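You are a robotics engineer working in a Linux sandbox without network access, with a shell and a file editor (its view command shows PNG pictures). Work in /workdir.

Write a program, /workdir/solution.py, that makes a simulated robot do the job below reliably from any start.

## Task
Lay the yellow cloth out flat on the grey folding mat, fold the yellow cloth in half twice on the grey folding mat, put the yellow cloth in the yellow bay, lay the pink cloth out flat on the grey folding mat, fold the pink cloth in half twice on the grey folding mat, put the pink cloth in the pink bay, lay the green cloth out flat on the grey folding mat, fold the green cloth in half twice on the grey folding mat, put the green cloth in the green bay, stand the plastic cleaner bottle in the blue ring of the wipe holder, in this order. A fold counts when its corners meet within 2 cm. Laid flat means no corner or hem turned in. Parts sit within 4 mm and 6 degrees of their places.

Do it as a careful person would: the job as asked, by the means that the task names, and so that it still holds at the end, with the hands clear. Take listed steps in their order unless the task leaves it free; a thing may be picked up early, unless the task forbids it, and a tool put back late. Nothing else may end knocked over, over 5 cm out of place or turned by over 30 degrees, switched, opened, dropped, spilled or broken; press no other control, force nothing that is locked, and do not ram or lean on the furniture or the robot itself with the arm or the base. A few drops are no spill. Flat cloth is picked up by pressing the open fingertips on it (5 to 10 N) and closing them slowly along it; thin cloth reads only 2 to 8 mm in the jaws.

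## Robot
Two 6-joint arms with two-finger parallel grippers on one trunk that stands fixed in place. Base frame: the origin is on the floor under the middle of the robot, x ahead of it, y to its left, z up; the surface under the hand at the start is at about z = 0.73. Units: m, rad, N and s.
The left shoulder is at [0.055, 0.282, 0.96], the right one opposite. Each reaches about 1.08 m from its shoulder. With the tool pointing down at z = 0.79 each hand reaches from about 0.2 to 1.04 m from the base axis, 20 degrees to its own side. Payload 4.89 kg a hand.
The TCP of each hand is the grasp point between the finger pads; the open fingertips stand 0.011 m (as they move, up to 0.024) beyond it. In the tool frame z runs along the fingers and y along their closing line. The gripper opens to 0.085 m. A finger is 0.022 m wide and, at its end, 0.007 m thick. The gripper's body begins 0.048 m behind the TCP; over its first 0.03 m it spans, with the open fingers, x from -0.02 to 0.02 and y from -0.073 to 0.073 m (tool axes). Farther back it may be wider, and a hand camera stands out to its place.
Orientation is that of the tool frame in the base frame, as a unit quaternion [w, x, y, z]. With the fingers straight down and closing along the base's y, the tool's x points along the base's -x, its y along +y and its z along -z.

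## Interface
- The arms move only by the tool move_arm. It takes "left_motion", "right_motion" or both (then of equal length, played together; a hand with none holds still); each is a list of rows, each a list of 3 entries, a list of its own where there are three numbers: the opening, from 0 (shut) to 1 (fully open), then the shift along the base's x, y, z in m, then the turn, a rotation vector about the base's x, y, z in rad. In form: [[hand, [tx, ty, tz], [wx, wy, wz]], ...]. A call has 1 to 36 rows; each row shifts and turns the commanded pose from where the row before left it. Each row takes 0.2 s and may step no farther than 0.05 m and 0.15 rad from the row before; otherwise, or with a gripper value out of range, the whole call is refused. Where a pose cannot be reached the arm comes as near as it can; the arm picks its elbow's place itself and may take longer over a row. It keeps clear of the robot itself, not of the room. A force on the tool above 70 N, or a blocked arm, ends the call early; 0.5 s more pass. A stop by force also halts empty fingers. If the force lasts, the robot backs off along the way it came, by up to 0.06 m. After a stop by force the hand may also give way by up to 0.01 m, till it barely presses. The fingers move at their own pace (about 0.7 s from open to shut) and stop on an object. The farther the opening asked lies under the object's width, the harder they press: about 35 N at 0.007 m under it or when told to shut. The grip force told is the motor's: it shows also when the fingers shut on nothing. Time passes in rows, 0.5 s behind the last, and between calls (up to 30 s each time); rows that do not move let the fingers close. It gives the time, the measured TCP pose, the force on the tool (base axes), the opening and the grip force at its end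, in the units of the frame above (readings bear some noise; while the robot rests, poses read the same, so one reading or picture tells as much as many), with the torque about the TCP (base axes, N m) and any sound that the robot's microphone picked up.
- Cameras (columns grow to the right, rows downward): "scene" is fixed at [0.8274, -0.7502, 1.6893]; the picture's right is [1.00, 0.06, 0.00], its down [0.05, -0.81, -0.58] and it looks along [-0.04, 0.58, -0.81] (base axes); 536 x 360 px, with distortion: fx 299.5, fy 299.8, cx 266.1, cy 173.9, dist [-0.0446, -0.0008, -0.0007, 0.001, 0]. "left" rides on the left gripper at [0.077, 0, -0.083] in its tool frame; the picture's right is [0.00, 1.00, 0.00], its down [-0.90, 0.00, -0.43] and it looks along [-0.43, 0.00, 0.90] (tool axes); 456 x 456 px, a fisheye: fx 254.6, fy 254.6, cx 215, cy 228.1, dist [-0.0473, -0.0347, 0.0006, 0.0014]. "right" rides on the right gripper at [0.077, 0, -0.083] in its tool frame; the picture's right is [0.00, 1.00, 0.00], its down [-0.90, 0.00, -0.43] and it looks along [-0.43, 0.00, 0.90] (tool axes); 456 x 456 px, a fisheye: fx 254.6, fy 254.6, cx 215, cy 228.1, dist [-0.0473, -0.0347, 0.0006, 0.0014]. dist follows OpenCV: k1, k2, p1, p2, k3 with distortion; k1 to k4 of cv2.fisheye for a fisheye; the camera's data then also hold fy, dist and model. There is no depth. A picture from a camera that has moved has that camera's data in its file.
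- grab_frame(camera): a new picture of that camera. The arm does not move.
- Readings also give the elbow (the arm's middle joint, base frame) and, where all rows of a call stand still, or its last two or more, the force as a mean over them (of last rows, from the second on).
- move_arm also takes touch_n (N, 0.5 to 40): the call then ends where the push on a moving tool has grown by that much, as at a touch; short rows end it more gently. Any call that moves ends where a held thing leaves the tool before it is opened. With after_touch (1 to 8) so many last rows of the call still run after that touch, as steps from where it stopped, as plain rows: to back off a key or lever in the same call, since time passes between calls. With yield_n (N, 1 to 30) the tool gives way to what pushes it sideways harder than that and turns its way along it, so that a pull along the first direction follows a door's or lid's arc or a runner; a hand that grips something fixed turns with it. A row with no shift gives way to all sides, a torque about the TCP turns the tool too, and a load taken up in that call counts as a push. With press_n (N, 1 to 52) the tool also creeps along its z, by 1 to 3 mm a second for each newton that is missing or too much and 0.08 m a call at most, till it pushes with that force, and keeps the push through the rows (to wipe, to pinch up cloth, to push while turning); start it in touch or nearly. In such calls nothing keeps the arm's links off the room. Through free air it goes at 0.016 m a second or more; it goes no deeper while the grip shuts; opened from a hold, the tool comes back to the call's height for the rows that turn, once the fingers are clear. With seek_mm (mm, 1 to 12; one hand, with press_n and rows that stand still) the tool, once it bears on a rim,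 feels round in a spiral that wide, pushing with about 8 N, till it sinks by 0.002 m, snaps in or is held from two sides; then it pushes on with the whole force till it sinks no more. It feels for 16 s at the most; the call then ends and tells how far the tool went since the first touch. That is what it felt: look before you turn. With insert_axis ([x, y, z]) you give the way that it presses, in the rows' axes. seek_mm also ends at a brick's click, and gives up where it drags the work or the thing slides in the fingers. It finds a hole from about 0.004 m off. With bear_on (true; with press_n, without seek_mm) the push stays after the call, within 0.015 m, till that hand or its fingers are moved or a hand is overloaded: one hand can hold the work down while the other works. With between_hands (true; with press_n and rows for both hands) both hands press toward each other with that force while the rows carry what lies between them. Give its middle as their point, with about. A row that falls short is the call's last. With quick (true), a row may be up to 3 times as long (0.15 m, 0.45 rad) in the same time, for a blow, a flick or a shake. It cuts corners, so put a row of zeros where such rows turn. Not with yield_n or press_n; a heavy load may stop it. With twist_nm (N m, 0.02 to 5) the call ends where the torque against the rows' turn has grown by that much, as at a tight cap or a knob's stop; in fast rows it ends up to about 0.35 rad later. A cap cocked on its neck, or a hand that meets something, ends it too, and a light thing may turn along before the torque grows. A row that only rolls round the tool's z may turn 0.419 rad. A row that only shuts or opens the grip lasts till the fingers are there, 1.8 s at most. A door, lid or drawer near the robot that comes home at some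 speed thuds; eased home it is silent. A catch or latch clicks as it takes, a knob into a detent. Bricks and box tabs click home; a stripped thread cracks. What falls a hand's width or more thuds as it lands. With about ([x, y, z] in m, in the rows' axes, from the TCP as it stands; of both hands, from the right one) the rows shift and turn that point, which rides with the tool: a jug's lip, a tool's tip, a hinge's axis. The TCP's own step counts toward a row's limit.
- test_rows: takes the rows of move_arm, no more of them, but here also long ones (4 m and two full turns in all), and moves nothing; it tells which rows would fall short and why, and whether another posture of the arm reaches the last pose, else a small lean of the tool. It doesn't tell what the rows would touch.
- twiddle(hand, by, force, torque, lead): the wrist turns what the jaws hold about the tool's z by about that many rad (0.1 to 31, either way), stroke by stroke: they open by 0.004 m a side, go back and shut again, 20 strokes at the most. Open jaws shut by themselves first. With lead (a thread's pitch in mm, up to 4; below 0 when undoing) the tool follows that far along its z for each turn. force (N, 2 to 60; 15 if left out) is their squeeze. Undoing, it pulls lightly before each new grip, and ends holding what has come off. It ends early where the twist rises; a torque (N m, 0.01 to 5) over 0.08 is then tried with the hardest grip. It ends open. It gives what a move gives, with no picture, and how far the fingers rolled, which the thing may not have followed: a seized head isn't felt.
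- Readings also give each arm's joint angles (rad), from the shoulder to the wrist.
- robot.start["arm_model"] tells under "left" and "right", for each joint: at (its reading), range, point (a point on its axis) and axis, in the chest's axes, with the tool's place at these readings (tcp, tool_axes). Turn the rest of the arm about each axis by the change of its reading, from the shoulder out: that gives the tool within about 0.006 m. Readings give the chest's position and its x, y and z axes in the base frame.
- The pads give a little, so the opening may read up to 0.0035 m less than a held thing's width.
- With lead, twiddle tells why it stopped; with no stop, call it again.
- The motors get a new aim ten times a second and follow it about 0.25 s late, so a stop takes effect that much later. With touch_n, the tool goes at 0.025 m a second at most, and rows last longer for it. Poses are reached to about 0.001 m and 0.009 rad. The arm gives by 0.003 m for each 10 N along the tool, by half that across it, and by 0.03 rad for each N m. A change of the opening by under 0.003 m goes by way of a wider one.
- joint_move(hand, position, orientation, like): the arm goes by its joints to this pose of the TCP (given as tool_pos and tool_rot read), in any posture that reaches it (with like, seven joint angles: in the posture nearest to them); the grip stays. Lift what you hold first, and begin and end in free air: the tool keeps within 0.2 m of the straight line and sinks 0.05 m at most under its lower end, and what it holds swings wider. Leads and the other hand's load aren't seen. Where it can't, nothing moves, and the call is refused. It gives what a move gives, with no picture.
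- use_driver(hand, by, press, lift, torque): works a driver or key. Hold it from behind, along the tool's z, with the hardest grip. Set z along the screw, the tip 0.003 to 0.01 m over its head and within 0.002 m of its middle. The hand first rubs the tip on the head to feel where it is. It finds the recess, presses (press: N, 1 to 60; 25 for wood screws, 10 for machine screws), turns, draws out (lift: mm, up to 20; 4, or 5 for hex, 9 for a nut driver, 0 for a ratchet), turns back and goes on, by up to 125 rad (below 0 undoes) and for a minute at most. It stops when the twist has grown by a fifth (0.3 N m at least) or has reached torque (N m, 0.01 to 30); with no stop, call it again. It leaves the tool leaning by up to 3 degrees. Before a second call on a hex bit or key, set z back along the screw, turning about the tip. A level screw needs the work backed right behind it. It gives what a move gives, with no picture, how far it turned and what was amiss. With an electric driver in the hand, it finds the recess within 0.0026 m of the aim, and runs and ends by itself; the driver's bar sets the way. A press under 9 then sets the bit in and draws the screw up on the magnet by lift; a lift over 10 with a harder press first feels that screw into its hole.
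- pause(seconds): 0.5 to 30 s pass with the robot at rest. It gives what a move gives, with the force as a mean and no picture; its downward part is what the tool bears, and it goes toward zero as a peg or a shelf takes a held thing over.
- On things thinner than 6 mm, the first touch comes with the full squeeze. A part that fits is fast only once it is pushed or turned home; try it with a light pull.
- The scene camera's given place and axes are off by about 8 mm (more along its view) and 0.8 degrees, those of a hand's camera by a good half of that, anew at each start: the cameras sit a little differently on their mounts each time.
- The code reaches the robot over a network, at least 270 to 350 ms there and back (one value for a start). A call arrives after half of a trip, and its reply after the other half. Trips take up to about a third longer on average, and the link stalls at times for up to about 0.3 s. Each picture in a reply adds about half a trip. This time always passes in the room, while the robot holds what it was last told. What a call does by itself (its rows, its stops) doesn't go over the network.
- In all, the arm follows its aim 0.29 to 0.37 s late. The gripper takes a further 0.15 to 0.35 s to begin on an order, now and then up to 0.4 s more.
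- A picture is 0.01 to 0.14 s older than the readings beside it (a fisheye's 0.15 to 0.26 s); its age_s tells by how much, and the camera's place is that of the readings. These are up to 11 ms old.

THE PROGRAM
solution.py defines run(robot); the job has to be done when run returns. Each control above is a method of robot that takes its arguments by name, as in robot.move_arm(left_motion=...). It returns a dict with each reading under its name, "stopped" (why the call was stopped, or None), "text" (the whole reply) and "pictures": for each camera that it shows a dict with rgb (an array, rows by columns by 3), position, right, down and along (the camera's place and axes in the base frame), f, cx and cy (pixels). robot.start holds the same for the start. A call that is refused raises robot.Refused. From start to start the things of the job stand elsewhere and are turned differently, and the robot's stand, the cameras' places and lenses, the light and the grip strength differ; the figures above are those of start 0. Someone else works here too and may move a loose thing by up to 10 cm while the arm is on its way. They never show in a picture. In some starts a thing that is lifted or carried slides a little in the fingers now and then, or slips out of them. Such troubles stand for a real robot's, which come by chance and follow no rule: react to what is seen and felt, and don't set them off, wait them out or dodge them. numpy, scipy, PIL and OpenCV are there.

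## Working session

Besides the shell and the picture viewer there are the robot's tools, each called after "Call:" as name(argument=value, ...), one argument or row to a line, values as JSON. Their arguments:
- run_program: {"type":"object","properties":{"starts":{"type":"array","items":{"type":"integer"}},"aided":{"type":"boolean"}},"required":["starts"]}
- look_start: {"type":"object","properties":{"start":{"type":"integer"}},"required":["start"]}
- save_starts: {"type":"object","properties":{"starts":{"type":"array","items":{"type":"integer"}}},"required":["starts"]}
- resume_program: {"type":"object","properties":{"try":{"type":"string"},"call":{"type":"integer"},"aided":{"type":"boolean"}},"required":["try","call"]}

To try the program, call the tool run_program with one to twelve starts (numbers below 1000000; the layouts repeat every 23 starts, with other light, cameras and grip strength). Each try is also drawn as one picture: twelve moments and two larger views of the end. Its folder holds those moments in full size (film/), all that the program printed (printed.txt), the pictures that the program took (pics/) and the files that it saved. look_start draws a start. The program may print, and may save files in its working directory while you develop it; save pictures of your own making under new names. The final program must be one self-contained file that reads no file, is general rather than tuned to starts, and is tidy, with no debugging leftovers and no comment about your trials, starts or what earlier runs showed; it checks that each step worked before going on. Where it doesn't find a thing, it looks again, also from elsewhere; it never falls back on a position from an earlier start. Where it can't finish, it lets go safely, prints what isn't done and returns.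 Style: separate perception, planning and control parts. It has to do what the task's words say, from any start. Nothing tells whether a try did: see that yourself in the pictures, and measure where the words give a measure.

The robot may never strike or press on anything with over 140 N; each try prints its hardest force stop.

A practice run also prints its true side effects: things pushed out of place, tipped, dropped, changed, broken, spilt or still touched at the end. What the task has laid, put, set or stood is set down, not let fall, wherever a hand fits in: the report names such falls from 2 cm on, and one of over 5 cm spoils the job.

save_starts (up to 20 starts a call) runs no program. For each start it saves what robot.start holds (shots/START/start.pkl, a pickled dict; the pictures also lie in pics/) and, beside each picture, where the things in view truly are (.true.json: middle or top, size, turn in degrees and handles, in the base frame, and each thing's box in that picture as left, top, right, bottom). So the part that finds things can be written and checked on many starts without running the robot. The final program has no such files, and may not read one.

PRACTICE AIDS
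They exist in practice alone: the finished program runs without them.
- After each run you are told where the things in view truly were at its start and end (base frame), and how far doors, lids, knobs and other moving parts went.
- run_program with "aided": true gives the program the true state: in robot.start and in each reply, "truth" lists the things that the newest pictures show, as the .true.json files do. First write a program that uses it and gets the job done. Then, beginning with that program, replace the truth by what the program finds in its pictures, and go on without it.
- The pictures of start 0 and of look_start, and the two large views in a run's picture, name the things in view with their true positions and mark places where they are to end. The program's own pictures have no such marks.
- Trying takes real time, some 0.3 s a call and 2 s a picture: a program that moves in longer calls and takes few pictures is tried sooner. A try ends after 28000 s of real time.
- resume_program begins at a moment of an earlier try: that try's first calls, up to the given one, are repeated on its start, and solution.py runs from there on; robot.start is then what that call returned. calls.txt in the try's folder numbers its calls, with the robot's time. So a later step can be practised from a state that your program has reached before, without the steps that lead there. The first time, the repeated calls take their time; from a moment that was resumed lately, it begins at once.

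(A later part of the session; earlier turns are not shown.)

View /workdir/view/fin3.png

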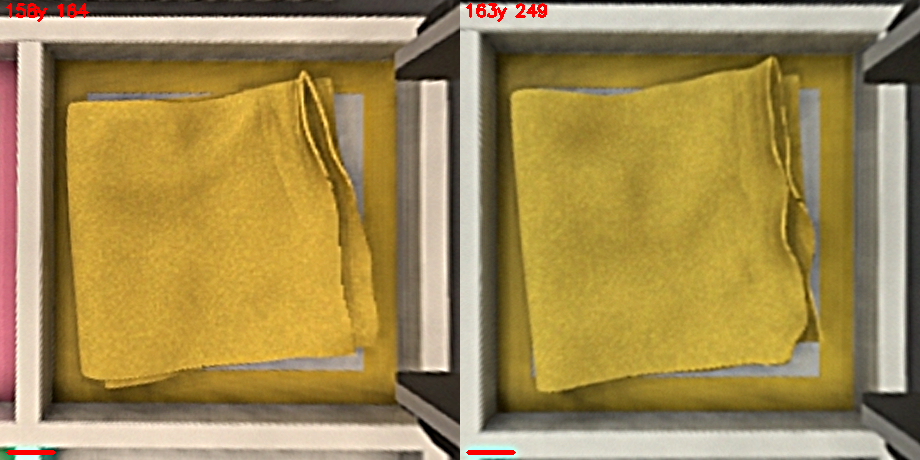

